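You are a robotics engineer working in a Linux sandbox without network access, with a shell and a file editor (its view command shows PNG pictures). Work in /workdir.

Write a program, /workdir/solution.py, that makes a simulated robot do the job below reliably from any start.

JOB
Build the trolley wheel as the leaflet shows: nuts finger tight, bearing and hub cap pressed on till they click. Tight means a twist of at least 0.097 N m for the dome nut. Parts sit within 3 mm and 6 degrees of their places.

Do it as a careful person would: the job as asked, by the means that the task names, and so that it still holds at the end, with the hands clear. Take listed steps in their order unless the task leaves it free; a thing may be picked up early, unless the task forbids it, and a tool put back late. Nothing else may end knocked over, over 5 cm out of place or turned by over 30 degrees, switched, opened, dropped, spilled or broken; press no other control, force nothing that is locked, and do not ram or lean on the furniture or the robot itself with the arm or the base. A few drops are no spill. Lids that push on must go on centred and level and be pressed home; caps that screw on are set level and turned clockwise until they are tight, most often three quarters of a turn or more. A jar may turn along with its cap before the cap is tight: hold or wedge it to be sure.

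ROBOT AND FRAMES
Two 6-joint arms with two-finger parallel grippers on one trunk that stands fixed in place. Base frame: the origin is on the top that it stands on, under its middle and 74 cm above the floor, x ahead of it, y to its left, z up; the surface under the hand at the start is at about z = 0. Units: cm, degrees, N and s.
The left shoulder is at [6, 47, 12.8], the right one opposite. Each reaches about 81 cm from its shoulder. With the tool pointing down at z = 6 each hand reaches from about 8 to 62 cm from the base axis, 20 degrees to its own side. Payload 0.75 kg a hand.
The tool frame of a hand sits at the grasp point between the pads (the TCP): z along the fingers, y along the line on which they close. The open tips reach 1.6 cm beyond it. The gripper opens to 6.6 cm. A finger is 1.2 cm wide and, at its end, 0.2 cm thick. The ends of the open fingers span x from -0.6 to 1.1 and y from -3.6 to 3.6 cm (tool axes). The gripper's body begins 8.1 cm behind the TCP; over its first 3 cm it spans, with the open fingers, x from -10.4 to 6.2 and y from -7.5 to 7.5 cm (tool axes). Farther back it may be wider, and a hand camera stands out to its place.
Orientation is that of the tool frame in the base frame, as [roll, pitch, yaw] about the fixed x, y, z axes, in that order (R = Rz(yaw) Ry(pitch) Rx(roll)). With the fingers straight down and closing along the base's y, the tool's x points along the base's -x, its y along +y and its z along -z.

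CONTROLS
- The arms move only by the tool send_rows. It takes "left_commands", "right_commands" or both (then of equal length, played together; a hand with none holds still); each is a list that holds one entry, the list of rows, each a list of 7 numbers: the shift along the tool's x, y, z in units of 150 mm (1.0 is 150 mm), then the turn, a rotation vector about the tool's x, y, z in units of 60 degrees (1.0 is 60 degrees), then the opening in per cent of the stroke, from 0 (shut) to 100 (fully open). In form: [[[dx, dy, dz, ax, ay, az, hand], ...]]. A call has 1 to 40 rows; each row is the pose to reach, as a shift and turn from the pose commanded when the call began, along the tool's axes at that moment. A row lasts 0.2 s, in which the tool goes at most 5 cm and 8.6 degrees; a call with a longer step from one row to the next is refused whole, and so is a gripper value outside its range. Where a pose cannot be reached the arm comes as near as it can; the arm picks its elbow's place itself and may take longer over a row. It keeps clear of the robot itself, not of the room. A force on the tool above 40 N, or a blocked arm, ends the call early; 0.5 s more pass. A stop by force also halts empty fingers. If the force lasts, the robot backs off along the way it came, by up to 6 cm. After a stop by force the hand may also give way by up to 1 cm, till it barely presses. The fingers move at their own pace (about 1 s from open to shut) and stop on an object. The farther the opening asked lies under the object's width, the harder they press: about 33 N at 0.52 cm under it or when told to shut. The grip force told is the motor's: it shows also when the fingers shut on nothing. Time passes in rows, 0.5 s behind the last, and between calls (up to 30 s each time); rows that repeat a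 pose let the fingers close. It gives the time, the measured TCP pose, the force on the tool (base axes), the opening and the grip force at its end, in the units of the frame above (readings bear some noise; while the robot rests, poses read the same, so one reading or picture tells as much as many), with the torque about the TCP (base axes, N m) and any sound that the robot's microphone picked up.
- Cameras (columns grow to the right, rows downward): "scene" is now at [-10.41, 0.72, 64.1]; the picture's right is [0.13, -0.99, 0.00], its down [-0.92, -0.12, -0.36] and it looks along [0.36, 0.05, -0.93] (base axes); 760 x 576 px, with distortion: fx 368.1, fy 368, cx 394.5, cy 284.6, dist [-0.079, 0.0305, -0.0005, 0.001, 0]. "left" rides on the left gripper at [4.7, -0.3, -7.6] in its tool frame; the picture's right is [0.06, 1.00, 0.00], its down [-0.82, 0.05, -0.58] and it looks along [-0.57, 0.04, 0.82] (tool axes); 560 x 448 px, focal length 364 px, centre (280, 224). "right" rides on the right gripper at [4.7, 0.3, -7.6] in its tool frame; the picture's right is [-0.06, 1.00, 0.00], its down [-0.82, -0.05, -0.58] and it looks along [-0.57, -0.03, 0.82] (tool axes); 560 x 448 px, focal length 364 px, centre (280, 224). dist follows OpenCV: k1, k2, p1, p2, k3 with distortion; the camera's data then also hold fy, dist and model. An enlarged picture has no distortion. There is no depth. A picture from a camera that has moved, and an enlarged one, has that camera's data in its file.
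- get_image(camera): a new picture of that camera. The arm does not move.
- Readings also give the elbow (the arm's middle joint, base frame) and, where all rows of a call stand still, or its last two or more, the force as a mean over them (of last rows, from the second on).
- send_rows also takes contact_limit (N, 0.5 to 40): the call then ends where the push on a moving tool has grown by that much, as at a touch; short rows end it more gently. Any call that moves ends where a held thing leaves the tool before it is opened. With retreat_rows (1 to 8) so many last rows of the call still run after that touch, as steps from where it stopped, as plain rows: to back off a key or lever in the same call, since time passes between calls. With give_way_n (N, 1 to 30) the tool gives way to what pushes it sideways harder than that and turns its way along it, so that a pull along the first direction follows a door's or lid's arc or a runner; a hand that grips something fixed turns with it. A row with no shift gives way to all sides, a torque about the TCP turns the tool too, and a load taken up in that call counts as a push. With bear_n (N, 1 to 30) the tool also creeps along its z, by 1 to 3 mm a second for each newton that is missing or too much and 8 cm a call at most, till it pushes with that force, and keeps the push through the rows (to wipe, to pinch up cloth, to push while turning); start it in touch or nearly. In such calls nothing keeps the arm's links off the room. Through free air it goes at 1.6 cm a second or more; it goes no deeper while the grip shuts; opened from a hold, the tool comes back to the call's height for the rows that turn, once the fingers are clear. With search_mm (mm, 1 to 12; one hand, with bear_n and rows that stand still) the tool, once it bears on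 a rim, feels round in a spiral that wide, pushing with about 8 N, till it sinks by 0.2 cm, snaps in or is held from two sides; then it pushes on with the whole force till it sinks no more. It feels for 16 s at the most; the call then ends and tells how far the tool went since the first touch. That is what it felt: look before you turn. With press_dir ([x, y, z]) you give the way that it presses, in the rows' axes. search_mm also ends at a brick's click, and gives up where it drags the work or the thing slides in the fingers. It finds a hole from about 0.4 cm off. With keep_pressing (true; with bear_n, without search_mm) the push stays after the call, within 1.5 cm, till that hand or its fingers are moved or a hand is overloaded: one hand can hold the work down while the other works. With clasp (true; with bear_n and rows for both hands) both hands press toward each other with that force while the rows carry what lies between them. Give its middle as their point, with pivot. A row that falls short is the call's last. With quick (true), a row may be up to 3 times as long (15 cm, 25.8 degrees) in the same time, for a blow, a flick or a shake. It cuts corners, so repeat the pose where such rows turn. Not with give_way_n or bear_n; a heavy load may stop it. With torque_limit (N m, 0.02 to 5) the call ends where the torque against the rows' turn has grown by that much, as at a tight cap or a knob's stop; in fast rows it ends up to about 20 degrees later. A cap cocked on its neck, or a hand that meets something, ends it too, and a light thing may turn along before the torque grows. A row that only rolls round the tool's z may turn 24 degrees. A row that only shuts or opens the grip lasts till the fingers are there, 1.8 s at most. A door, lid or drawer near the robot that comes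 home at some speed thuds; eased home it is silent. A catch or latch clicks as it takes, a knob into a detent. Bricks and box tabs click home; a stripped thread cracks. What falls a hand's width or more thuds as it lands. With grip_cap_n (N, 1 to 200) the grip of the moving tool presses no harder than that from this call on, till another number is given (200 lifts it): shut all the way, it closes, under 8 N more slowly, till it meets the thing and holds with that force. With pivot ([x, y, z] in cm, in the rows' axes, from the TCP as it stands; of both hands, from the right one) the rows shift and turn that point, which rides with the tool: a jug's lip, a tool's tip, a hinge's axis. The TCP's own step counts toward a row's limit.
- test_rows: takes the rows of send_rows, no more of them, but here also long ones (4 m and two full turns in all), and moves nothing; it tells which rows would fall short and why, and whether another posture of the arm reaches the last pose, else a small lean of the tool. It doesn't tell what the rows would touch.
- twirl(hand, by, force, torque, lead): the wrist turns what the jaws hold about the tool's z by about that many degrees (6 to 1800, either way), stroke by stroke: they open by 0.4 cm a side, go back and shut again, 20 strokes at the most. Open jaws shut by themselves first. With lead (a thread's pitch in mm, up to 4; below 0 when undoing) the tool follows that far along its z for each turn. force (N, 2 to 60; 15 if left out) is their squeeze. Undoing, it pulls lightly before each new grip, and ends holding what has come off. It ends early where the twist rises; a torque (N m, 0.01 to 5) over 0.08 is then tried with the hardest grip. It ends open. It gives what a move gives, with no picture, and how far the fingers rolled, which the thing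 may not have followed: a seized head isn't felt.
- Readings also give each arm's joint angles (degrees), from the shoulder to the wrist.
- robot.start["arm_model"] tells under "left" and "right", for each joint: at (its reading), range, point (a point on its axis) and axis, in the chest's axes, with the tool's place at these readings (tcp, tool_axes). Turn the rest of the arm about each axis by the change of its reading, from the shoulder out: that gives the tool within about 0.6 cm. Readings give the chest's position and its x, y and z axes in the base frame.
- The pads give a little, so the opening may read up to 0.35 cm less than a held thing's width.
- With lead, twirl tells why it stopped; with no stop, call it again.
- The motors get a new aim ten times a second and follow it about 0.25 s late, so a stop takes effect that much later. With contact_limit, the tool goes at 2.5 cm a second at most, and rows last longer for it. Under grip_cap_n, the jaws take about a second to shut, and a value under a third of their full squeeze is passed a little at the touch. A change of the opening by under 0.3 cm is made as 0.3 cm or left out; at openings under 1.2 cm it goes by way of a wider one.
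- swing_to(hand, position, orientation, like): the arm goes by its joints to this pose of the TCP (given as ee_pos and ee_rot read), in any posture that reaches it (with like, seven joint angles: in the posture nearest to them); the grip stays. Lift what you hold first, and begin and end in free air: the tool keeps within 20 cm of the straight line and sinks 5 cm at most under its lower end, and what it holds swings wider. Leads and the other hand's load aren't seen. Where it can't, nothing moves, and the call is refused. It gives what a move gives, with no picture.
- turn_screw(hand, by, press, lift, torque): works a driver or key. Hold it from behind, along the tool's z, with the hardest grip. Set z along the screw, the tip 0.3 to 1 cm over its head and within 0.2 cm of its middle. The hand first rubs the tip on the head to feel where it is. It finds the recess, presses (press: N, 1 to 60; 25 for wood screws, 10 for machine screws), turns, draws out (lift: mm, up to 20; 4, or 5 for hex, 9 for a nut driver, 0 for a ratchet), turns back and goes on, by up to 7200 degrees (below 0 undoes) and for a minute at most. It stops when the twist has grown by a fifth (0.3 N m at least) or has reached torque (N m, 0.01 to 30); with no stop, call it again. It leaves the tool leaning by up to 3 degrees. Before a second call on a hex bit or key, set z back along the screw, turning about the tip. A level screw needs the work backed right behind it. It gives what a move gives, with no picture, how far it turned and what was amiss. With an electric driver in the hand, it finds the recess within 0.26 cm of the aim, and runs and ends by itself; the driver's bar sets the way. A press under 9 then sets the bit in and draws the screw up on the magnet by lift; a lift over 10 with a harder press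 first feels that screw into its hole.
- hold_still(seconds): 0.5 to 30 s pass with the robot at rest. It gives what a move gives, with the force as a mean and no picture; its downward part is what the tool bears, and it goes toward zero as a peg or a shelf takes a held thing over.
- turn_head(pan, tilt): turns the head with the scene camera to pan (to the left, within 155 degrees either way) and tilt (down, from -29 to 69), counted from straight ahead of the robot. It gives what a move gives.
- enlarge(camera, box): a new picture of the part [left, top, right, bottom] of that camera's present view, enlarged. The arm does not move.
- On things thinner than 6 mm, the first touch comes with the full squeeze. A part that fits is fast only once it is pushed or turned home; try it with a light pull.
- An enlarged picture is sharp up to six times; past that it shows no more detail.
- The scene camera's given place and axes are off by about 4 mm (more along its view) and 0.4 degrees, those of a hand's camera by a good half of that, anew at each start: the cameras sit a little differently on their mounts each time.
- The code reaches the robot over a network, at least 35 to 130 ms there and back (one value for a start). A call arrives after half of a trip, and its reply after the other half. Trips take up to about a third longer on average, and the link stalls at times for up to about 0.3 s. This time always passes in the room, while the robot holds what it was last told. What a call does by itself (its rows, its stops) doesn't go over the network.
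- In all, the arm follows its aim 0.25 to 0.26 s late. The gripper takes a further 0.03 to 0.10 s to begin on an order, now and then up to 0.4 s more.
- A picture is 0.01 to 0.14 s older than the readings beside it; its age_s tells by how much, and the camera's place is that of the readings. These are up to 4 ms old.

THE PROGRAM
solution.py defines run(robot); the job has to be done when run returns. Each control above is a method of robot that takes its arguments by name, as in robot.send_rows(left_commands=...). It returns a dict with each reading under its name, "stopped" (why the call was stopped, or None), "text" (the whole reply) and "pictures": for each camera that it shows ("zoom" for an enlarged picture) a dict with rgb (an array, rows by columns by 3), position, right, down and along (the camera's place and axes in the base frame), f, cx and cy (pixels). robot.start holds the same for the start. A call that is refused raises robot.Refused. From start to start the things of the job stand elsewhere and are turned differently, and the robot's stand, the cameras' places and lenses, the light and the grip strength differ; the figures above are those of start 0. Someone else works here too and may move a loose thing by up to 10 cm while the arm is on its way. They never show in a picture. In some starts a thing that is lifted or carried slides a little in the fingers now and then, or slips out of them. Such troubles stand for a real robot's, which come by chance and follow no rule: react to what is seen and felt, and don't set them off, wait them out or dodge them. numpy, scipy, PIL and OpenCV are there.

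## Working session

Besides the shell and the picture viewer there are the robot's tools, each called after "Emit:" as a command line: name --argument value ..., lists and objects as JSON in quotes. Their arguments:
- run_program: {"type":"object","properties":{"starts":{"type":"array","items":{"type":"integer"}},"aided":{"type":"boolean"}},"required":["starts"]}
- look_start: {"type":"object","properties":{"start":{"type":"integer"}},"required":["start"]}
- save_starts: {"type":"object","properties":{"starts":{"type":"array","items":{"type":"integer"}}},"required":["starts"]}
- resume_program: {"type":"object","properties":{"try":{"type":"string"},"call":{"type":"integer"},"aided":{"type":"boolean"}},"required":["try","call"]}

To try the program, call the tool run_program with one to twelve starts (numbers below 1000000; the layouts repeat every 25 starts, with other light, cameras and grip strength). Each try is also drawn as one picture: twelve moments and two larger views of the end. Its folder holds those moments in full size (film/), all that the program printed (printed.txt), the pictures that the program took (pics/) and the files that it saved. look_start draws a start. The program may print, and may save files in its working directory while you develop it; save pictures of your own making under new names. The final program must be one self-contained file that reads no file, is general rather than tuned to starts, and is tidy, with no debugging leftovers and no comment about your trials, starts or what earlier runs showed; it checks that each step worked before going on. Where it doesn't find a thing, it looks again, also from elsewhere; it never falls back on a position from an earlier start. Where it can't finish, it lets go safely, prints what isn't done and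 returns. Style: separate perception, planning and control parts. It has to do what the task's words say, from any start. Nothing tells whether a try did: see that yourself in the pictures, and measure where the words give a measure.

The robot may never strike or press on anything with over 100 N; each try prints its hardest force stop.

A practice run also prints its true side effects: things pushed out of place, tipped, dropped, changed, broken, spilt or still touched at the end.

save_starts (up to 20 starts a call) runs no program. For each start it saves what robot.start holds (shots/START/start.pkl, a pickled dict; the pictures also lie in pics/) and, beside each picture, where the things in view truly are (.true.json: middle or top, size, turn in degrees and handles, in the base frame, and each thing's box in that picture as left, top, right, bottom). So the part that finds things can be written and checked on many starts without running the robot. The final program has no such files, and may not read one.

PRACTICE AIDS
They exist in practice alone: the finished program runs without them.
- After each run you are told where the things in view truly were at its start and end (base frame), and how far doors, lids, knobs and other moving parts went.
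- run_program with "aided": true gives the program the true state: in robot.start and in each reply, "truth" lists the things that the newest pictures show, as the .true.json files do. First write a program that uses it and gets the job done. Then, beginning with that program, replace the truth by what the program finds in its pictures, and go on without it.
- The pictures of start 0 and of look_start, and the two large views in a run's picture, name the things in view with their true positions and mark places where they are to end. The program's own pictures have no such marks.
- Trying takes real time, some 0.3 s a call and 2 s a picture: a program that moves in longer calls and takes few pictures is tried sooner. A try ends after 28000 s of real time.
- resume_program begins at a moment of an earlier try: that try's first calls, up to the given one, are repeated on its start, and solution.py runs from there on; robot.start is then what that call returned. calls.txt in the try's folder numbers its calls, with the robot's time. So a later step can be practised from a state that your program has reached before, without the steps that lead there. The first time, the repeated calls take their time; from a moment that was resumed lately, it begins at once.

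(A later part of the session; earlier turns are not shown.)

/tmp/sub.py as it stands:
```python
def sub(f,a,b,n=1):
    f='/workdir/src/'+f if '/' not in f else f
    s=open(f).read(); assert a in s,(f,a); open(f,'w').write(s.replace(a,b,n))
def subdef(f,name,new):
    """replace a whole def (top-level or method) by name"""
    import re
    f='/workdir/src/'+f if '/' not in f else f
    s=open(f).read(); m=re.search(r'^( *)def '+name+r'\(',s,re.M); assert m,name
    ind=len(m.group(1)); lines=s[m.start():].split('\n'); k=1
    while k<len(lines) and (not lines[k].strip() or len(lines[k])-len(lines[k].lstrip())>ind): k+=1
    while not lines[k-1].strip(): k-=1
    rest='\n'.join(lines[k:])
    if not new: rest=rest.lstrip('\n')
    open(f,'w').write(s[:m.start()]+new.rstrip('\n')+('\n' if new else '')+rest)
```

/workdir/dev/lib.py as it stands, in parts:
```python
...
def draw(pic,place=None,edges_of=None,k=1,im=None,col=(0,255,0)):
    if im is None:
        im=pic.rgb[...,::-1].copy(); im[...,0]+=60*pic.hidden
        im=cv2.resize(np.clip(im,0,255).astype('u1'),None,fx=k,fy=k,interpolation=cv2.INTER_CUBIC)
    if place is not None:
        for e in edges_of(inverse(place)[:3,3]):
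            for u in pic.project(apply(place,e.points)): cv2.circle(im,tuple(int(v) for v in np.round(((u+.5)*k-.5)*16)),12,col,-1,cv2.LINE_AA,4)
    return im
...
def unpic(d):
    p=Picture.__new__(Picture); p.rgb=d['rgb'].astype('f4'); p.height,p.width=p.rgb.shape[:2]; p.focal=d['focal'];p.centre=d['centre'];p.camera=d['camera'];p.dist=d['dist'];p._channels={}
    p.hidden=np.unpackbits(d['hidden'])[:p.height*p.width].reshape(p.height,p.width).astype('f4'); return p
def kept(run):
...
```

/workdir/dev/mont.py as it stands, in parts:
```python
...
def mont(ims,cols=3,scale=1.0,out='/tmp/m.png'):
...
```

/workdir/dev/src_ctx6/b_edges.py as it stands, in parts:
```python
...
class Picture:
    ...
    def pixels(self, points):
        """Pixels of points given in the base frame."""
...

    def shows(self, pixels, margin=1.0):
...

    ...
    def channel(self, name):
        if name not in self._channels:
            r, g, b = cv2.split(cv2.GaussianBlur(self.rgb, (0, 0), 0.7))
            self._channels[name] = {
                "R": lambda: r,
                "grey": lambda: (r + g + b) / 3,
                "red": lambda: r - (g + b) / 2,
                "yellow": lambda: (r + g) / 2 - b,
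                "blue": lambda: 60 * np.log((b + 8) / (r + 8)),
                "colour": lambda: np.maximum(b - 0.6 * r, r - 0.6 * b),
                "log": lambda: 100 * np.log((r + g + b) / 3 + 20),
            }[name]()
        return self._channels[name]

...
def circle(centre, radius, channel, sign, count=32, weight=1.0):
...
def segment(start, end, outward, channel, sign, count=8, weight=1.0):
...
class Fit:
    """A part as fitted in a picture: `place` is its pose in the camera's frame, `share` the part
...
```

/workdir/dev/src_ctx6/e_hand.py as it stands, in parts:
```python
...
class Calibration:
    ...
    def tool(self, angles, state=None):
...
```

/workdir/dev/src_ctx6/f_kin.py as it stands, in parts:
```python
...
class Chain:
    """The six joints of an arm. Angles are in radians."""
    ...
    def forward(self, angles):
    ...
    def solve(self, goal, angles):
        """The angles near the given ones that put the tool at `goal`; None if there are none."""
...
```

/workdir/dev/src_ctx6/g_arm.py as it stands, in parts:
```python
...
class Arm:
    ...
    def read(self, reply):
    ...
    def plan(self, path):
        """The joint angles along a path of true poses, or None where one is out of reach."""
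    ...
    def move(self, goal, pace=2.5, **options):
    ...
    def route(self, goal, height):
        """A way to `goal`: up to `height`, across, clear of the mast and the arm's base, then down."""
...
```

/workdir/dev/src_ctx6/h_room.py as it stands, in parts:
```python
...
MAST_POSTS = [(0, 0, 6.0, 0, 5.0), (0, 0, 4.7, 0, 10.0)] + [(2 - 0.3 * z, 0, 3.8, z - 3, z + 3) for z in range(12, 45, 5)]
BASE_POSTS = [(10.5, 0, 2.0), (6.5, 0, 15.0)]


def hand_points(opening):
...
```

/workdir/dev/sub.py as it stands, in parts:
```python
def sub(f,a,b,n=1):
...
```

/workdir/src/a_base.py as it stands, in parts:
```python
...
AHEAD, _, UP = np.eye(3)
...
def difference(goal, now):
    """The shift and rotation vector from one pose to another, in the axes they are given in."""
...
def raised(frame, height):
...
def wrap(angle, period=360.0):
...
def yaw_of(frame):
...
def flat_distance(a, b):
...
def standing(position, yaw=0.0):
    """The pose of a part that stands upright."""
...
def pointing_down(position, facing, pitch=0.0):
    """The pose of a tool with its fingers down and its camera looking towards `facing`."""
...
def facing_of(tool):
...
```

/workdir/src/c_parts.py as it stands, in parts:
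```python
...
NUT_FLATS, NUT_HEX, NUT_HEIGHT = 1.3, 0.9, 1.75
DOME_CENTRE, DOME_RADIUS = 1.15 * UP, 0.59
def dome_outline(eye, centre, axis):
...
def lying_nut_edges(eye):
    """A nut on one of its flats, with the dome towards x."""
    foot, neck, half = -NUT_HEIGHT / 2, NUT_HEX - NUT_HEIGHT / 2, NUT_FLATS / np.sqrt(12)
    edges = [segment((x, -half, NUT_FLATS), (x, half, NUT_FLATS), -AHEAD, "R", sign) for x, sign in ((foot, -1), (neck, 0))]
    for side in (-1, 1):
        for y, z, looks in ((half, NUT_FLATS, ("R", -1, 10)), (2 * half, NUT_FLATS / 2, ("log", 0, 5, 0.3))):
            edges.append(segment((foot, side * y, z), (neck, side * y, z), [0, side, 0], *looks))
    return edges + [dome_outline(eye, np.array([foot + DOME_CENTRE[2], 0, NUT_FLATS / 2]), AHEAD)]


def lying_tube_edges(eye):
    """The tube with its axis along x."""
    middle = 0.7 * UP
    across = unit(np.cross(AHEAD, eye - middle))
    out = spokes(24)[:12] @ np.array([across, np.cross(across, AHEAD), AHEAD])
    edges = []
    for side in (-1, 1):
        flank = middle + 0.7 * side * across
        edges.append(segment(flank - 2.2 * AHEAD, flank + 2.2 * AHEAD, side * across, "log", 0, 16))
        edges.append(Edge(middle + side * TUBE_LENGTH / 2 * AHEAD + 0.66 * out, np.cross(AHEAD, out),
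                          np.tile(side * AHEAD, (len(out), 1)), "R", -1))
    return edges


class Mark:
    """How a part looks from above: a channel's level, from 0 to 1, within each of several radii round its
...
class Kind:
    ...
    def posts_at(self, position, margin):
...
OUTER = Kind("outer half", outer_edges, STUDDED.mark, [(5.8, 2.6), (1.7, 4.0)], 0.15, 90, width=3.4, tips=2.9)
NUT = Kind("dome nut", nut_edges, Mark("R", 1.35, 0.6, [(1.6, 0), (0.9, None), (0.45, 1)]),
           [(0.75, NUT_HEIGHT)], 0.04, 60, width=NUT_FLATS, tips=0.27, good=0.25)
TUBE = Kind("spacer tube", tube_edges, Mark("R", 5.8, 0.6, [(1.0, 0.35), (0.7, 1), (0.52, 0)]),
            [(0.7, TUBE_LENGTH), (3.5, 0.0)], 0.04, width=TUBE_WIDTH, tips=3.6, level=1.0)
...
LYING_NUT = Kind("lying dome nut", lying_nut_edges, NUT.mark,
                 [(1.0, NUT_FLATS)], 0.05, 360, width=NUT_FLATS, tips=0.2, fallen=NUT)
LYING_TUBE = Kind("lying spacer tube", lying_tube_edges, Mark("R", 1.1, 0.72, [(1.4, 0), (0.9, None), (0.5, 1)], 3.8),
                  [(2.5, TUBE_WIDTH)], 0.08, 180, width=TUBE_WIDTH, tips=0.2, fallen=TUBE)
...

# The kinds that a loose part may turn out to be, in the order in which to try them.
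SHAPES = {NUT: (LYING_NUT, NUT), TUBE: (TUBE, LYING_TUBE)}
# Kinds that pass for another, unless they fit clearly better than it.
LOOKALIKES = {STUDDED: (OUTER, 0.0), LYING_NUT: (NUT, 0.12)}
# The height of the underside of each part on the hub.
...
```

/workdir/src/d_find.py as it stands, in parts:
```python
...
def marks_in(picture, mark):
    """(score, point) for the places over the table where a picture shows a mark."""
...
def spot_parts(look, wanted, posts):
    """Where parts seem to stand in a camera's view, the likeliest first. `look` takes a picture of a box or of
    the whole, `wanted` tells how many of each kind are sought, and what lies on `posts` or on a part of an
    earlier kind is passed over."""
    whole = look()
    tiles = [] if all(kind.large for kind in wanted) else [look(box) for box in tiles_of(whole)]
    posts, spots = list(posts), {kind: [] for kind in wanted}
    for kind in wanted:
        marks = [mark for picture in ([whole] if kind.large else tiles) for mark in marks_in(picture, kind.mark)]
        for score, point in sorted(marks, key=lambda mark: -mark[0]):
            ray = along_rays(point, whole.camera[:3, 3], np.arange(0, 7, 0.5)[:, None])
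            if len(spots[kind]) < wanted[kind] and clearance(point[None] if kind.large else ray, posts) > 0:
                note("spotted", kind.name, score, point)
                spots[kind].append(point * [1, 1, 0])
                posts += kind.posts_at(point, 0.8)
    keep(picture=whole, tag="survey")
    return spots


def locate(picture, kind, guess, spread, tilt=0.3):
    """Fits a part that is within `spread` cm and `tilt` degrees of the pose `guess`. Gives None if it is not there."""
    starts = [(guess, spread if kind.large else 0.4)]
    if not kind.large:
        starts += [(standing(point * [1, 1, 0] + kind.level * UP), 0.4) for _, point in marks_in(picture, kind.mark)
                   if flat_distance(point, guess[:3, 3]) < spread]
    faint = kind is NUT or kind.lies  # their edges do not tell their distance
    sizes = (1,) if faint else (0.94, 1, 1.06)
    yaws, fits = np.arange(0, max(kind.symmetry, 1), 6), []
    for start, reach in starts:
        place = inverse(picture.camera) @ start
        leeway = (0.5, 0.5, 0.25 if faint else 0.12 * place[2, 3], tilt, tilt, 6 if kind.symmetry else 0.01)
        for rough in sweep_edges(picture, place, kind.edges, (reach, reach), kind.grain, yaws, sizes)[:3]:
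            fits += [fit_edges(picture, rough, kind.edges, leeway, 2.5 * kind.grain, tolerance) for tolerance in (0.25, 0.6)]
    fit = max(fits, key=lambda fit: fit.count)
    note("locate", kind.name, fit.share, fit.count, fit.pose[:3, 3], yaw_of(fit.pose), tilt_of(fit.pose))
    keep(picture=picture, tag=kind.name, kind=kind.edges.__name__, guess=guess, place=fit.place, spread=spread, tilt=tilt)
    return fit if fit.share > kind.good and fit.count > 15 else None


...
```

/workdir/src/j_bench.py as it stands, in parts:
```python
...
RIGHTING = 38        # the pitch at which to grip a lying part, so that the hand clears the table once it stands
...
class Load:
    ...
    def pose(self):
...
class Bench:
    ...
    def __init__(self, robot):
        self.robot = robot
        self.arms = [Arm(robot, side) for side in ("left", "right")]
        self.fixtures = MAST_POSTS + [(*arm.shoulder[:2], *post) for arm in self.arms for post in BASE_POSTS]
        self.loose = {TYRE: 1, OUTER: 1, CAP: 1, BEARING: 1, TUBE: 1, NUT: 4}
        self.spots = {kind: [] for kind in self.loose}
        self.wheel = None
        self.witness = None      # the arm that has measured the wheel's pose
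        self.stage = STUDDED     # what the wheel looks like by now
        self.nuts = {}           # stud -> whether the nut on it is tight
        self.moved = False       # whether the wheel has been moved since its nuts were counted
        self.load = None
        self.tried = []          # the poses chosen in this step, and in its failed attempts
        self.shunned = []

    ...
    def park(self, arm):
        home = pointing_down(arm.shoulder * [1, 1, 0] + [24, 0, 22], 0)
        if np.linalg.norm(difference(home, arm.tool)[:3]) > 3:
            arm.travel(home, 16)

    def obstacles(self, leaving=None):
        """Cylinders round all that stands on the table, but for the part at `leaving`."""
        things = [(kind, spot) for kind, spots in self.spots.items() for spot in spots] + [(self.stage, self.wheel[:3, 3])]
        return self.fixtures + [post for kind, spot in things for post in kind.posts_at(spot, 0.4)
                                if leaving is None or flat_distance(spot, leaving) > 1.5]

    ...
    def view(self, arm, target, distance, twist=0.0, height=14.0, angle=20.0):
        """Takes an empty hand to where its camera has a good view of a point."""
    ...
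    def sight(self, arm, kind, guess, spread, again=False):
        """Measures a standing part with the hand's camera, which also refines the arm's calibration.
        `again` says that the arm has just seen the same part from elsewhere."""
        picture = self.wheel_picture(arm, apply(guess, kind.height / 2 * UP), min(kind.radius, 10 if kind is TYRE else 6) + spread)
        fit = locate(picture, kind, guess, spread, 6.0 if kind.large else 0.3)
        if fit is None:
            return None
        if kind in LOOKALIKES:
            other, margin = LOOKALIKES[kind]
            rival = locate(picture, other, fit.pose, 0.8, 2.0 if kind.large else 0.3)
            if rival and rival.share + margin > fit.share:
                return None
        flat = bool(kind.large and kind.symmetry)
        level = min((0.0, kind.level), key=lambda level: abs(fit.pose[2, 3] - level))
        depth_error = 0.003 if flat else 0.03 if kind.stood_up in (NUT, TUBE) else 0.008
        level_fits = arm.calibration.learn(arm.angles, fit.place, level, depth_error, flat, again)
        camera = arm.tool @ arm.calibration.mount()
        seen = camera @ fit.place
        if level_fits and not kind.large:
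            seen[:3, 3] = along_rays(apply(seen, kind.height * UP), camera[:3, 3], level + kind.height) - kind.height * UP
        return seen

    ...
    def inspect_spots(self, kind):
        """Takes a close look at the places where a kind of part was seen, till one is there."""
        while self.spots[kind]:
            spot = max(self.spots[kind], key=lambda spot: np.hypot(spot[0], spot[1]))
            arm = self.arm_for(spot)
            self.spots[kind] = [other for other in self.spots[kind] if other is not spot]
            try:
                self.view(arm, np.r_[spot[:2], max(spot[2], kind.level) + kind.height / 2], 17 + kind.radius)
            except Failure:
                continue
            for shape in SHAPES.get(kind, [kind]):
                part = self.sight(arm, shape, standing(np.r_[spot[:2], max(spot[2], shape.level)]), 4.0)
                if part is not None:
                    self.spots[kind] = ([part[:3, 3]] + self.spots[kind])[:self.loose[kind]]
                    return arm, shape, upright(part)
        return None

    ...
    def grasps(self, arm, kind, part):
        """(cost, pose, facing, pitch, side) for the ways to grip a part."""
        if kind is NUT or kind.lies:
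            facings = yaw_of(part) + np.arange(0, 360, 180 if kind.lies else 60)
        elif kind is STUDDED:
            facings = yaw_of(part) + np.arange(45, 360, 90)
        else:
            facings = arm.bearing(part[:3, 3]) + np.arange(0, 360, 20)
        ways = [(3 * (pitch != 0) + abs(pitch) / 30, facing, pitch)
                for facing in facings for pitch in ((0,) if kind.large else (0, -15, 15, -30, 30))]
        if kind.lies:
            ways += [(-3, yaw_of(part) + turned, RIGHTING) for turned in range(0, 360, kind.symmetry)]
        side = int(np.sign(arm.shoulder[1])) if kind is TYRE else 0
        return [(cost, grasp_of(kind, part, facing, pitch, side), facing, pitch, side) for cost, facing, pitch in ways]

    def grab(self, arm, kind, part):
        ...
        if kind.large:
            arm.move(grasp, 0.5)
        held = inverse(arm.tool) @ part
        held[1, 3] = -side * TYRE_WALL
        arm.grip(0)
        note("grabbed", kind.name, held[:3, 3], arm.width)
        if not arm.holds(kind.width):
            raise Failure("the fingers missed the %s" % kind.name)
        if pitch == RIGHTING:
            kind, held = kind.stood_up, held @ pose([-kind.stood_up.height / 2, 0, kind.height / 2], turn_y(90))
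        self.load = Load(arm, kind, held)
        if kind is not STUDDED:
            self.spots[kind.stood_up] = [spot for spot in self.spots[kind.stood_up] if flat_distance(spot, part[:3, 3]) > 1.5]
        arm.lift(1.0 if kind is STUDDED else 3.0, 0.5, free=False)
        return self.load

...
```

View /tmp/m.png

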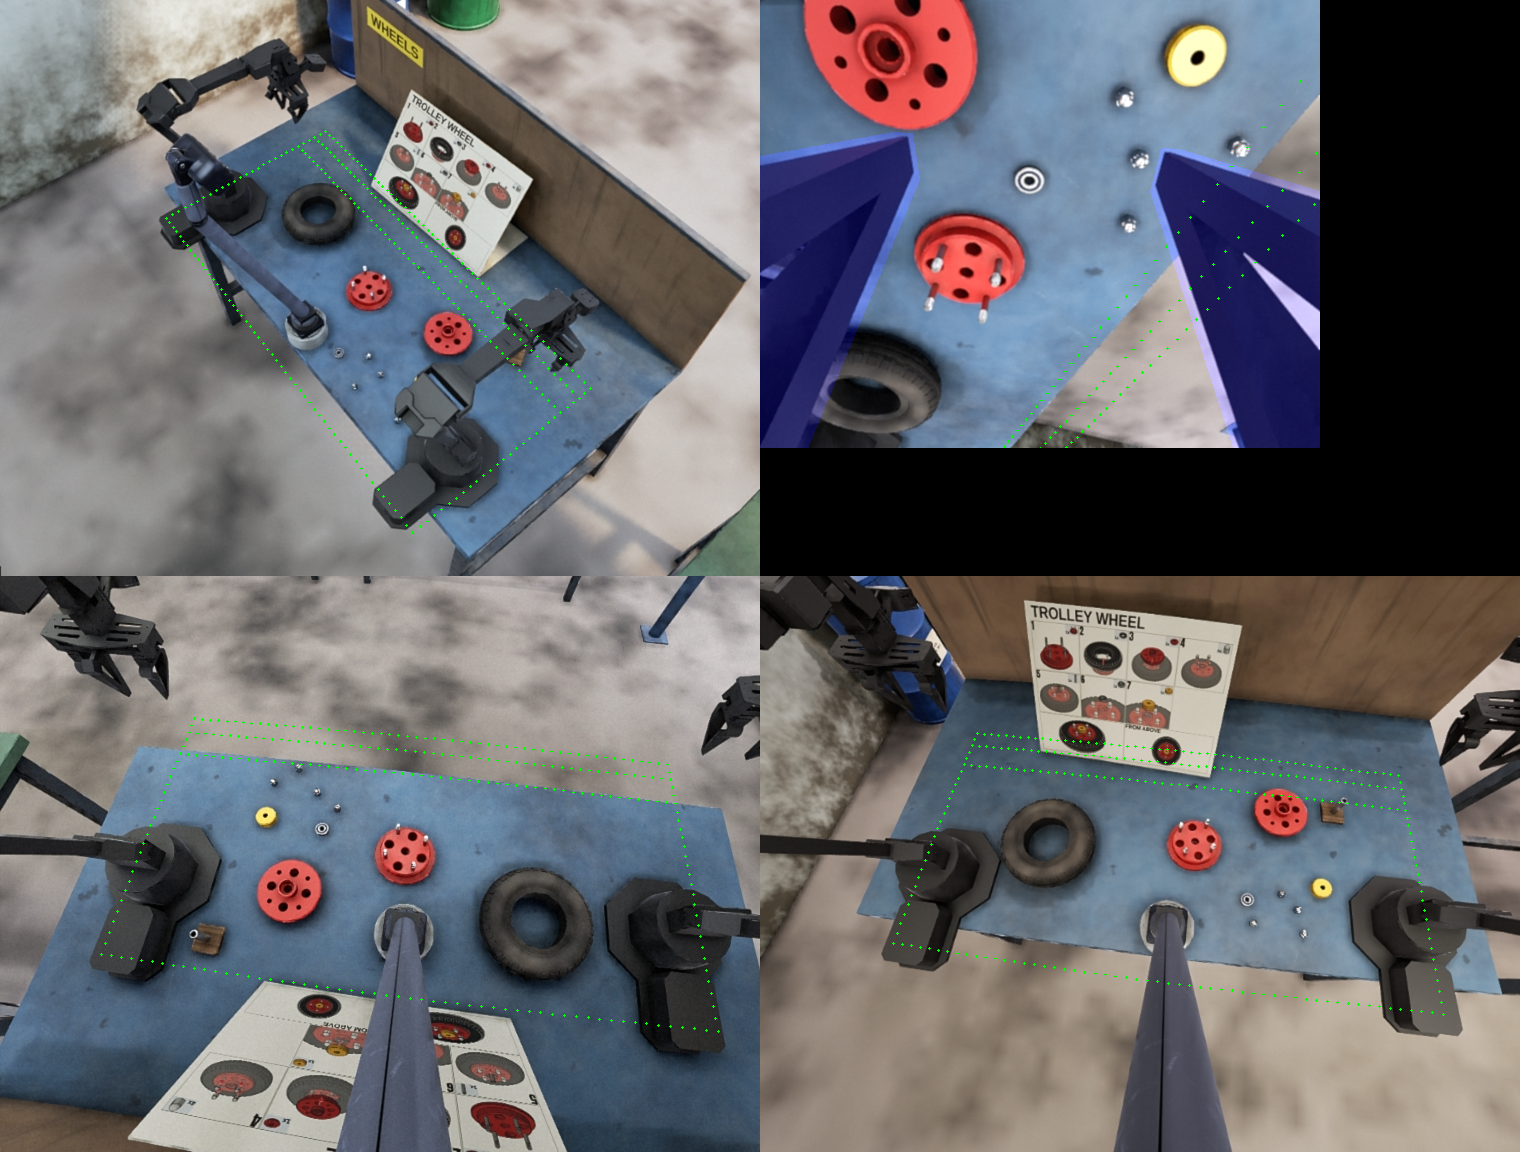

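```bash
cd /workdir; cat > /tmp/t.py <<'E'
exec(open('/workdir/dev/lib.py').read())
st,ck=pickle.load(open('/workdir/runs/033_start152/ck.pkl','rb'))
ch=Chain(st['arm_model']['left'],pose(st['chest position'],np.transpose(st['chest axes'])))
print(np.degrees(ch.low),np.degrees(ch.high))
for c in (1053,1056,1061,1092):
    a=ck[c]['arms'][0][0]['angles']; print(c,np.degrees(a),ch.forward(a)[:3,3])
T=ch.forward(a)
for h in range(0,12,2):
    q=ch.solve(raised(T,h),a); print(h,None if q is None else np.degrees(q))
E
python3 /tmp/t.py
cat > dev/t_ly6.py <<'E'
exec(open('/workdir/dev/lib.py').read())
import re
P,N=[],[]
for s in (125,126,127,128,129,130,132,134):
    for k in kept(f'032_start{s}'):
        if k.get('tag')=='close' and k['t']['name']=='dome nut' and k['t']['centre'][2]<2:
            f=locate(k['pic'],LYING_NUT,standing(np.array(k['t']['centre'])*[1,1,0]),1.8)
            if f: P.append((k['pic'],standing(f.pose[:3,3]*[1,1,0]),1.0,k['t']['yaw'],str(s)))
for s in range(150,162):
    K=kept(f'033_start{s}'); G=[]
    for l in open(f'/workdir/runs/033_start{s}/notes.txt'):
        m=re.match(r'\[(\d+)\] GRAB (lying )?dome nut \[(.*?)\] \S+ \[\(\[.*?\], (\d+), (\S+?)\)(.*)',l)
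        if m and '(' not in m[6]: G.append((int(m[1]),np.array(m[3].split(),float),int(m[4]),float(m[5])))
    for call,pos,tilt,yaw in G:
        seen=set()
        for k in K:
            if call-1<=k['call']<=call+7 and k.get('tag') in('dome nut','lying dome nut') and k['call'] not in seen and k['spread']!=.8:
                seen.add(k['call'])
                if k['call']==call-1: continue
                (P if tilt>45 else N).append((k['pic'],standing(pos*[1,1,0]),1.0,yaw,f"{s}:{k['call']}"))
def pack(p): return dict(rgb=p.rgb.astype('u1'),focal=p.focal,centre=p.centre,camera=p.camera,dist=p.dist,hidden=np.packbits(p.hidden>0))
pickle.dump([[(pack(x[0]),)+x[1:] for x in L] for L in (P,N)],open('/workdir/dev/lying_set.pkl','wb')); print(len(P),len(N))
E
python3 dev/t_ly6.py
```

```text
[-175. -104.    2. -175. -105. -175.] [175.  70. 178. 175. 126. 175.]
1053 [ 48.1   43.08  63.8  -28.14  94.97 -52.84] [44.23 18.41  5.66]
1056 [ 48.59  48.57  55.96 -24.16 102.03 -43.43] [43.06 17.04  4.46]
1061 [ 49.67  50.25  44.24 -24.44 110.23 -47.58] [43.33 14.98  8.6 ]
1092 [ 50.89  58.94  14.97 -27.44 126.37 -55.08] [43.39 12.73 14.5 ]
0 [ 50.89  58.94  14.97 -27.44 126.37 -55.08]
2 None
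4 None
6 None
8 None
10 None
116 147
```

```bash
cd /workdir; cat > /tmp/e.py <<'E'
exec(open('/workdir/dev/sub.py').read())
sub('b_edges.py','''                "red": lambda''','''                "steel": lambda: np.minimum(r, b),
                "red": lambda''')
sub('c_parts.py','''Mark("R", 1.35,''','''Mark("steel", 1.35,''')
sub('c_parts.py','''Mark("R", 1.1, 0.72''','''Mark("steel", 1.1, 0.72''')
sub('c_parts.py','''side * across, "log", 0, 16))''','''side * across, "steel", -1, 16))''')
sub('c_parts.py','''(len(out), 1)), "R", -1))''','''(len(out), 1)), "steel", -1))''')
E
python3 /tmp/e.py
cat > dev/t_ly7.py <<'E'
exec(open('/workdir/dev/lib.py').read())
P,N=[[(unpic(x[0]),)+x[1:] for x in L] for L in pickle.load(open('/workdir/dev/lying_set.pkl','rb'))]
N=N[::2]
def model(L,top,end,side2=True,foot=-NUT_HEIGHT/2,rim=False):
    def f(eye):
        neck, half = foot+L, NUT_FLATS / np.sqrt(12)
        edges = [segment((x, -half, NUT_FLATS), (x, half, NUT_FLATS), -AHEAD, *looks) for x, looks in ((foot, end), (neck, ("R",0)))]
        for side in (-1, 1):
            for y, z, looks in ((half, NUT_FLATS, (*top, 10)), (2 * half, NUT_FLATS / 2, ("log", 0, 5, 0.3))):
                edges.append(segment((foot, side * y, z), (neck, side * y, z), [0, side, 0], *looks))
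            if rim:
                for x in (foot,neck): edges.append(segment((x,side*half,NUT_FLATS),(x,side*2*half,NUT_FLATS/2),AHEAD,"log",0,4,.3))
        return edges + [dome_outline(eye, np.array([-NUT_HEIGHT/2 + DOME_CENTRE[2], 0, NUT_FLATS / 2]), AHEAD)]
    return f
M={'a':model(.9,("R",-1),("R",-1)),'b':model(.97,("R",-1),("R",-1)),'c':model(.97,("blue",1),("R",0)),'d':model(.97,("R",0),("R",0)),'e':model(.97,("log",0),("log",0),rim=True),'f':model(1.0,("R",0),("R",0),foot=-.9)}
LYING_NUT.good=NUT.good=-1
def sh(p,kind,g):
    f=locate(p,kind,g,1.0); return f or Fit(p,np.eye(4),0,0)
upP=np.array([sh(x[0],NUT,x[1]).share for x in P]); upN=np.array([sh(x[0],NUT,x[1]).share for x in N])
for m in sys.argv[1]:
    LYING_NUT.edges=M[m]; F=[sh(x[0],LYING_NUT,x[1]) for x in P]; s=np.array([f.share for f in F]); n=np.array([sh(x[0],LYING_NUT,x[1]).share for x in N])
    yerr=np.array([min(abs(wrap(yaw_of(f.pose)-x[3]+w)) for w in (-90,90)) for f,x in zip(F,P)])
    print(m,'pos',np.sort(s)[:8],np.median(s).round(2),'z',np.median([f.pose[2,3] for f in F]).round(2),'yawbad',(yerr>10).sum(),'margin',np.sort(s-upP)[:8],'| neg',np.sort(n)[-4:],np.sort(n-upN)[-4:],flush=True)
E
python3 dev/t_ly7.py abc & python3 dev/t_ly7.py def; wait
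```

```text
d pos [0.26 0.5  0.52 0.52 0.53 0.53 0.55 0.56] 0.68 z 0.11 yawbad 0 margin [-0.03  0.11  0.17  0.18  0.18  0.2   0.2   0.2 ] | neg [0.38 0.41 0.41 0.44] [-0.08 -0.08 -0.02  0.  ]
a pos [0.27 0.39 0.39 0.39 0.41 0.47 0.5  0.5 ] 0.68 z 0.14 yawbad 0 margin [-0.03 -0.01  0.05  0.06  0.13  0.13  0.14  0.15] | neg [0.39 0.39 0.42 0.47] [-0.06 -0.06 -0.    0.  ]
b pos [0.26 0.35 0.41 0.5  0.5  0.5  0.52 0.53] 0.68 z 0.11 yawbad 0 margin [-0.03  0.    0.09  0.13  0.16  0.17  0.17  0.18] | neg [0.38 0.39 0.41 0.44] [-0.08 -0.06 -0.02  0.  ]
e pos [0.35 0.37 0.41 0.44 0.45 0.45 0.46 0.46] 0.62 z 0.11 yawbad 0 margin [0.03 0.06 0.08 0.09 0.1  0.11 0.14 0.15] | neg [0.37 0.38 0.38 0.46] [-0.12 -0.11 -0.09  0.  ]
c pos [0.38 0.41 0.42 0.42 0.44 0.44 0.44 0.45] 0.59 z 0.09 yawbad 0 margin [0.06 0.08 0.08 0.08 0.1  0.1  0.11 0.13] | neg [0.35 0.36 0.36 0.39] [-0.2  -0.17 -0.14  0.  ]
f pos [0.42 0.5  0.52 0.55 0.55 0.56 0.56 0.58] 0.7 z 0.1 yawbad 0 margin [0.12 0.14 0.15 0.17 0.18 0.2  0.21 0.23] | neg [0.41 0.41 0.41 0.41] [-0.06 -0.05 -0.05  0.  ]
```

```bash
cd /workdir; cat > /tmp/e.py <<'E'
exec(open('/workdir/dev/sub.py').read())
sub('c_parts.py','''    foot, neck, half = -NUT_HEIGHT / 2, NUT_HEX - NUT_HEIGHT / 2, NUT_FLATS / np.sqrt(12)
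    edges = [segment((x, -half, NUT_FLATS), (x, half, NUT_FLATS), -AHEAD, "R", sign) for x, sign in ((foot, -1), (neck, 0))]
    for side in (-1, 1):
        for y, z, looks in ((half, NUT_FLATS, ("R", -1, 10)), (2 * half, NUT_FLATS / 2, ("log", 0, 5, 0.3))):
            edges.append(segment((foot, side * y, z), (neck, side * y, z), [0, side, 0], *looks))
    return edges + [dome_outline(eye, np.array([foot + DOME_CENTRE[2], 0, NUT_FLATS / 2]), AHEAD)]
''','''    foot, neck, half = -0.9, 0.1, NUT_FLATS / np.sqrt(12)
    edges = [segment((x, -half, NUT_FLATS), (x, half, NUT_FLATS), AHEAD, "R", 0) for x in (foot, neck)]
    for side in (-1, 1):
        for y, z, looks in ((half, NUT_FLATS, ("R", 0, 10)), (2 * half, NUT_FLATS / 2, ("log", 0, 5, 0.3))):
            edges.append(segment((foot, side * y, z), (neck, side * y, z), [0, side, 0], *looks))
    return edges + [dome_outline(eye, np.array([DOME_CENTRE[2] - NUT_HEIGHT / 2, 0, NUT_FLATS / 2]), AHEAD)]
''')
sub('c_parts.py','''tips=0.2, fallen=NUT)''','''tips=0.2, good=0.45, fallen=NUT)''')
sub('c_parts.py','''LYING_NUT: (NUT, 0.12)}''','''LYING_NUT: (NUT, 0.08)}''')
sub('c_parts.py','''# The kinds that a loose part may''','''# Bare steel mirrors the table, so these kinds have faint edges and plain marks.
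FAINT = (NUT, LYING_NUT, LYING_TUBE)
# The kinds that a loose part may''')
sub('d_find.py','''    faint = kind is NUT or kind.lies  # their edges do not tell their distance
    sizes = (1,) if faint else (0.94, 1, 1.06)
''','''    sizes = (1,) if kind in FAINT else (0.94, 1, 1.06)  # faint edges do not tell the distance
''')
sub('d_find.py','''0.25 if faint else 0.12''','''0.25 if kind in FAINT else 0.12''')
sub('d_find.py','''        for score, point in sorted(marks, key=lambda mark: -mark[0]):
''','''        marks = [mark for mark in marks if kind not in FAINT or abs(mark[1][0] - 15) < 22]  # the leaflet stands beyond
        for score, point in sorted(marks, key=lambda mark: -mark[0]):
''')
sub('d_find.py','''spots[kind].append(point * [1, 1, 0])
                posts += kind.posts_at(point, 0.8)''','''spots[kind].append(np.r_[point[:2], kind.level])
                posts += kind.posts_at(point, 0.5)''')
sub('j_bench.py','''                self.view(arm, np.r_[spot[:2], max(spot[2], kind.level) + kind.height / 2], 17 + kind.radius)''','''                self.view(arm, spot + kind.height / 2 * UP, 17 + kind.radius)''')
sub('j_bench.py','''standing(np.r_[spot[:2], max(spot[2], shape.level)]), 4.0)''','''standing(spot * [1, 1, not shape.lies]), 4.0)''')
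sub('j_bench.py','''key=lambda level: abs(fit.pose[2, 3] - level))''','''key=lambda level: abs(fit.pose[2, 3] - level) + 0.6 * abs(guess[2, 3] - level))''')
sub('j_bench.py','''        if np.linalg.norm(difference(home, arm.tool)[:3]) > 3:
''','''        if np.linalg.norm(difference(home, arm.tool)[:3]) > 3:
            if arm.plan(arm.route(home, 16)) is None:
                arm.move(pointing_down(arm.tool[:3, 3] + 2 * UP, facing_of(arm.tool)))
''')
sub('j_bench.py','''        self.wheel = None
''','''        self.block = []          # cylinders round the block that the tube has been taken off
        self.wheel = None
''')
sub('j_bench.py','''        return self.fixtures + [post for kind, spot in things for post in kind.posts_at(spot, 0.4)
                                if leaving is None or flat_distance(spot, leaving) > 1.5]''','''        return self.fixtures + self.block + [post for kind, spot in things for post in kind.posts_at(spot, 0.4)
                                             if leaving is None or flat_distance(spot, leaving) > 1.5]''')
sub('j_bench.py','''        if pitch == RIGHTING:
''','''        if kind is TUBE and part[2, 3] > TUBE.level / 2:
            self.block = [(*part[:2, 3], radius, -5.0, top) for radius, top in BLOCK_POSTS]
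        if pitch == RIGHTING:
''')
sub('h_room.py','''BASE_POSTS = [(10.5, 0, 2.0), (6.5, 0, 15.0)]
''','''BASE_POSTS = [(10.5, 0, 2.0), (6.5, 0, 15.0)]
BLOCK_POSTS = [(4.2, 1.8), (1.3, 3.2)]
''')
sub('j_bench.py','''        if kind is NUT or kind.lies:
            facings = yaw_of(part) + np.arange(0, 360, 180 if kind.lies else 60)
''','''        if kind.lies:
            facings = yaw_of(part) + np.array([0, 180])
        elif kind is NUT:
            facings = yaw_of(part) + np.arange(0, 360, 60)
''')
E
python3 /tmp/e.py
cat > dev/t_ly8.py <<'E'
exec(open('/workdir/dev/lib.py').read())
for run in sorted(glob.glob('/workdir/runs/019*')+glob.glob('/workdir/runs/020*')):
    K=kept(run.split('/')[-1]); tiles=[k['pic'] for k in K if k.get('tag')=='tile']; T=[t for k in K if k.get('truth') for t in k['truth']]
    for ch in ('R','steel'):
        NUT.mark.channel=ch
        ms=sorted([m for p in tiles for m in marks_in(p,NUT.mark)],key=lambda m:-m[0]); out=[]
        for sc,p in ms:
            if all(flat_distance(p,q)>1.2 for _,q in out) and abs(p[0]-15)<22 and np.hypot(*p[:2])>7: out.append((sc,p))
        def near(p):
            t=min(T,key=lambda t:flat_distance(t['centre'],p)); d=flat_distance(t['centre'],p)
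            return t['name'].split()[-1][:3] if d<(7 if 'rim' in t['name'] else 3) else '?(%d,%d)'%tuple(p[:2])
        print(run[-7:],ch[0],' '.join('%s:%.2f'%(near(p),sc) for sc,p in out if near(p) not in('hal','cap','bea')))
E
python3 dev/t_ly8.py | cut -c1-150;  python3 dev/t_ly4.py | cut -c1-130
```

```text
start25 R nut:0.90 nut:0.87 nut:0.87 nut:0.85 ?(24,31):0.66 ?(6,-50):0.62 ?(12,54):0.60
start25 s nut:0.89 nut:0.86 nut:0.85 nut:0.84 ?(12,54):0.63 ?(6,-50):0.61 ?(24,31):0.61
start26 R nut:0.86 nut:0.86 nut:0.84 nut:0.82
start26 s nut:0.85 nut:0.84 nut:0.83 nut:0.82
start27 R nut:0.88 nut:0.87 nut:0.87 nut:0.86 ?(5,52):0.61
start27 s nut:0.88 nut:0.87 nut:0.87 nut:0.86 ?(5,52):0.61
start28 R nut:0.89 nut:0.86 nut:0.84 nut:0.83
start28 s nut:0.88 nut:0.86 nut:0.84 nut:0.82
start29 R nut:0.85 nut:0.85 nut:0.80 nut:0.78
start29 s nut:0.85 nut:0.85 nut:0.80 nut:0.78
start30 R nut:0.91 nut:0.90 nut:0.90 nut:0.88 ?(-6,-54):0.70 ?(6,49):0.60
start30 s nut:0.90 nut:0.90 nut:0.89 nut:0.87 ?(-6,-54):0.67 ?(6,49):0.60
start31 R nut:0.90 nut:0.90 nut:0.87 nut:0.87 ?(21,26):0.61
start31 s nut:0.88 nut:0.87 nut:0.86 nut:0.84
start32 R nut:0.89 nut:0.88 nut:0.87 nut:0.87 ?(17,18):0.62
start32 s nut:0.89 nut:0.87 nut:0.87 nut:0.87 ?(17,18):0.62
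start33 R nut:0.89 nut:0.87 nut:0.87 nut:0.87 ?(6,50):0.66 ?(28,23):0.62
start33 s nut:0.89 nut:0.87 nut:0.87 nut:0.86 ?(6,50):0.66
start34 R nut:0.86 nut:0.86 nut:0.85 nut:0.84 tub:0.60
start34 s nut:0.86 nut:0.86 nut:0.85 nut:0.84
start35 R nut:0.88 nut:0.87 nut:0.85 nut:0.81 ?(14,15):0.63
start35 s nut:0.88 nut:0.85 nut:0.84 ?(36,20):0.82 nut:0.80
start36 R nut:0.85 nut:0.80 nut:0.78 nut:0.78 tub:0.62
start36 s nut:0.85 nut:0.80 nut:0.78 nut:0.77
_start2 R nut:0.90 nut:0.89 nut:0.77 nut:0.68 ?(20,-15):0.67 ?(19,-26):0.66
_start2 s nut:0.90 nut:0.89 nut:0.77 nut:0.68 ?(20,-15):0.67 ?(19,-26):0.66
_start3 R nut:0.90 nut:0.90 nut:0.90 nut:0.87 ?(30,40):0.67 ?(14,-56):0.60
_start3 s nut:0.90 nut:0.90 nut:0.89 nut:0.86 ?(30,40):0.67 ?(14,-56):0.60
_start4 R nut:0.93 nut:0.91 nut:0.91 nut:0.90 ?(13,0):0.74 ?(10,56):0.70 ?(10,5):0.68 ?(12,54):0.63 ?(11,39):0.62 ?(14,-31):0.61
_start4 s nut:0.93 nut:0.91 nut:0.91 ?(13,0):0.90 nut:0.90 ?(10,56):0.71 ?(12,54):0.63 ?(11,39):0.61 ?(14,-31):0.61
_start9 R nut:0.89 nut:0.89 nut:0.87 nut:0.87 ?(24,0):0.79 ?(26,-5):0.74 ?(14,12):0.72 tub:0.62
_start9 s nut:0.88 nut:0.87 nut:0.86 nut:0.86 ?(24,0):0.82 ?(26,-5):0.74 ?(14,12):0.72
125 lying spa nut:0.89 ?(-7,56):0.84 ?(0,4):0.80 ?(37,13):0.79 ?(44,-17):0.78 ?(0,0):0.75 ?(11,11):0.74 tubeL:0.72
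125 lying spa capL:0.77 ?(45,-20):0.76
126 lying spa tubeL:0.87 ?(0,-4):0.84 ?(0,4):0.79 ?(-12,-13):0.79 ?(-12,-15):0.76 ?(5,54):0.73
126 lying spa tubeL:0.92 half:0.82 ?(34,31):0.76
127 lying spa tubeL:0.94 ?(0,4):0.85 ?(0,-4):0.83 ?(7,-47):0.78 ?(-5,37):0.74 ?(20,-8):0.73 ?(25,5):0.72
127 lying spa tubeL:0.93 ?(-3,14):0.77 ?(16,-4):0.74 ?(17,-8):0.73
128 lying spa ?(30,-11):0.90 ?(-8,-54):0.87 ?(-12,48):0.84 ?(-12,-36):0.76 ?(-3,-54):0.75 ?(-6,41):0.74 ?(-10,-17):0.74 ?(7,3):0.7
128 lying spa ?(40,-8):0.82
129 lying spa tubeL:0.86 ?(0,-4):0.75 ?(-1,-48):0.74
129 lying spa ?(45,-27):0.82
130 lying spa tubeL:0.92 ?(-8,-56):0.86 ?(-2,-56):0.79 ?(1,-4):0.76 ?(0,4):0.74 ?(44,7):0.73 cap:0.73 ?(42,-24):0.73 ?(-5,34):0.72
130 lying spa 
132 lying spa nutL:0.89 ?(1,4):0.88 ?(19,5):0.83 ?(0,-4):0.77 ?(8,-46):0.75
132 lying spa ?(21,-13):0.78 ?(20,-12):0.78
134 lying spa tubeL:0.78 ?(1,-4):0.77 ?(11,-47):0.76 ?(43,43):0.76 ?(0,4):0.74 ?(4,-55):0.73
134 lying spa 
```

```bash
cd /workdir; python3 - <<'E'
import glob,re,numpy as np
a=[];h=[]
for f in glob.glob('/workdir/runs/03[12]_*/notes.txt')+glob.glob('/workdir/runs/028*/notes.txt'):
    for l in open(f):
        m=re.match(r'\[(\d+)\] locate dome nut (\S+) (\d+)',l)
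        if m: a.append((float(m[2]),int(m[3]),f[14:26],m[1]))
        m=re.match(r'\[(\d+)\] locate held dome nut (\S+) (\d+)',l)
        if m: h.append(float(m[2]))
a.sort(); print(len(a),[x for x in a[:26]],np.percentile([x[0] for x in a],[5,10,50])); print(len(h),np.sort(h)[:10])
E
cat > /tmp/t.py <<'E'
exec(open('/workdir/dev/lib.py').read())
ims=[]
for run,pt in (('019_start35',(36,20,1.35)),('020_start4',(13,0,1.35))):
    for k in kept(run):
        if k.get('tag')=='tile':
            p=k['pic']; u=p.pixels(np.array([pt],float))
            if p.shows(u,30)[0]: im=draw(p); cv2.circle(im,tuple(int(v) for v in u[0]),25,(0,255,0),1); ims.append(im); break
mont(ims,2,.8)
E
python3 /tmp/t.py
```

```text
310 [(0.0, 0, '028_start26/', '150'), (0.0, 0, '028_start28/', '222'), (0.0, 0, '028_start28/', '233'), (0.0, 0, '028_start29/', '116'), (0.0, 0, '028_start29/', '126'), (0.0, 0, '028_start34/', '1025'), (0.0, 0, '028_start34/', '128'), (0.0, 0, '028_start34/', '581'), (0.0, 0, '028_start34/', '732'), (0.0, 0, '028_start34/', '876'), (0.0, 0, '031_start100', '249'), (0.0, 0, '031_start100', '261'), (0.0, 0, '031_start101', '426'), (0.0, 0, '031_start101', '435'), (0.0, 0, '031_start101', '562'), (0.0, 0, '031_start107', '140'), (0.0, 0, '031_start107', '505'), (0.0, 0, '032_start125', '189'), (0.0, 0, '032_start125', '192'), (0.0, 0, '032_start134', '126'), (0.0, 0, '032_start134', '129'), (0.0, 0, '032_start134', '132'), (0.01, 1, '028_start26/', '160'), (0.01, 1, '028_start34/', '141'), (0.04, 3, '028_start34/', '610'), (0.05, 4, '028_start34/', '904')] [0.    0.35  0.645]
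246 [0.19 0.19 0.25 0.26 0.28 0.31 0.31 0.31 0.32 0.33]
```

View /tmp/m.png

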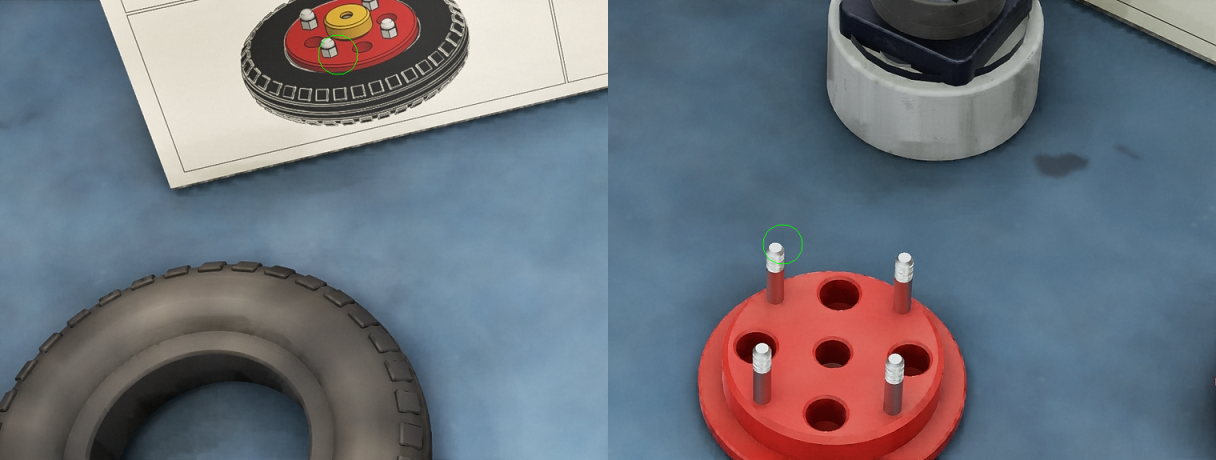

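```bash
cd /workdir; python3 - <<'E'
import glob,re,numpy as np
a=[]
for f in glob.glob('/workdir/runs/03[12]_*/notes.txt')+glob.glob('/workdir/runs/028*/notes.txt'):
    for l in open(f):
        m=re.match(r'\[(\d+)\] locate dome nut (\S+) (\d+)',l)
        if m and float(m[2])>.06: a.append((float(m[2]),f[14:26],m[1]))
a.sort(); print(len(a),a[:14],np.percentile([x[0] for x in a],[5,10,50]))
E
grep -E "^\[(10[0-9]|11[0-9]|12[0-9]|13[0-5])\] (spotted|locate|FAIL)" runs/032_start134/notes.txt | cut -c1-100 | head -30
```

```text
284 [(0.25, '031_start103', '131'), (0.3, '032_start128', '143'), (0.31, '031_start107', '262'), (0.34, '032_start127', '171'), (0.35, '031_start102', '415'), (0.35, '032_start132', '169'), (0.36, '028_start27/', '119'), (0.37, '031_start102', '418'), (0.37, '031_start103', '146'), (0.38, '028_start28/', '435'), (0.38, '031_start103', '127'), (0.38, '031_start108', '456'), (0.38, '032_start127', '143'), (0.39, '031_start106', '287')] [0.4015 0.47   0.65  ]
[101] locate outer half 0.77 233 [16.99 -4.73  6.54] 58.55 0.19
[108] locate outer half 0.77 233 [16.95 -4.69  6.51] 58.51 0.2
[117] locate wheel 0.78 225 [16.99 -4.77  0.01] -31.36 0.49
[123] locate wheel 0.91 265 [18.71 -4.19  0.07] -29.7 0.22
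[126] locate dome nut 0.0 0 [ 18.25 -27.05  -0.09] 54.0 0.0
[129] locate dome nut 0.0 0 [ 18.14 -22.5   -0.2 ] 54.0 0.0
[132] locate dome nut 0.0 0 [ 18.56 -19.65   0.03] 54.0 0.0
[135] locate dome nut 0.51 46 [  3.15 -16.76  -0.04] 3.4 0.03
```

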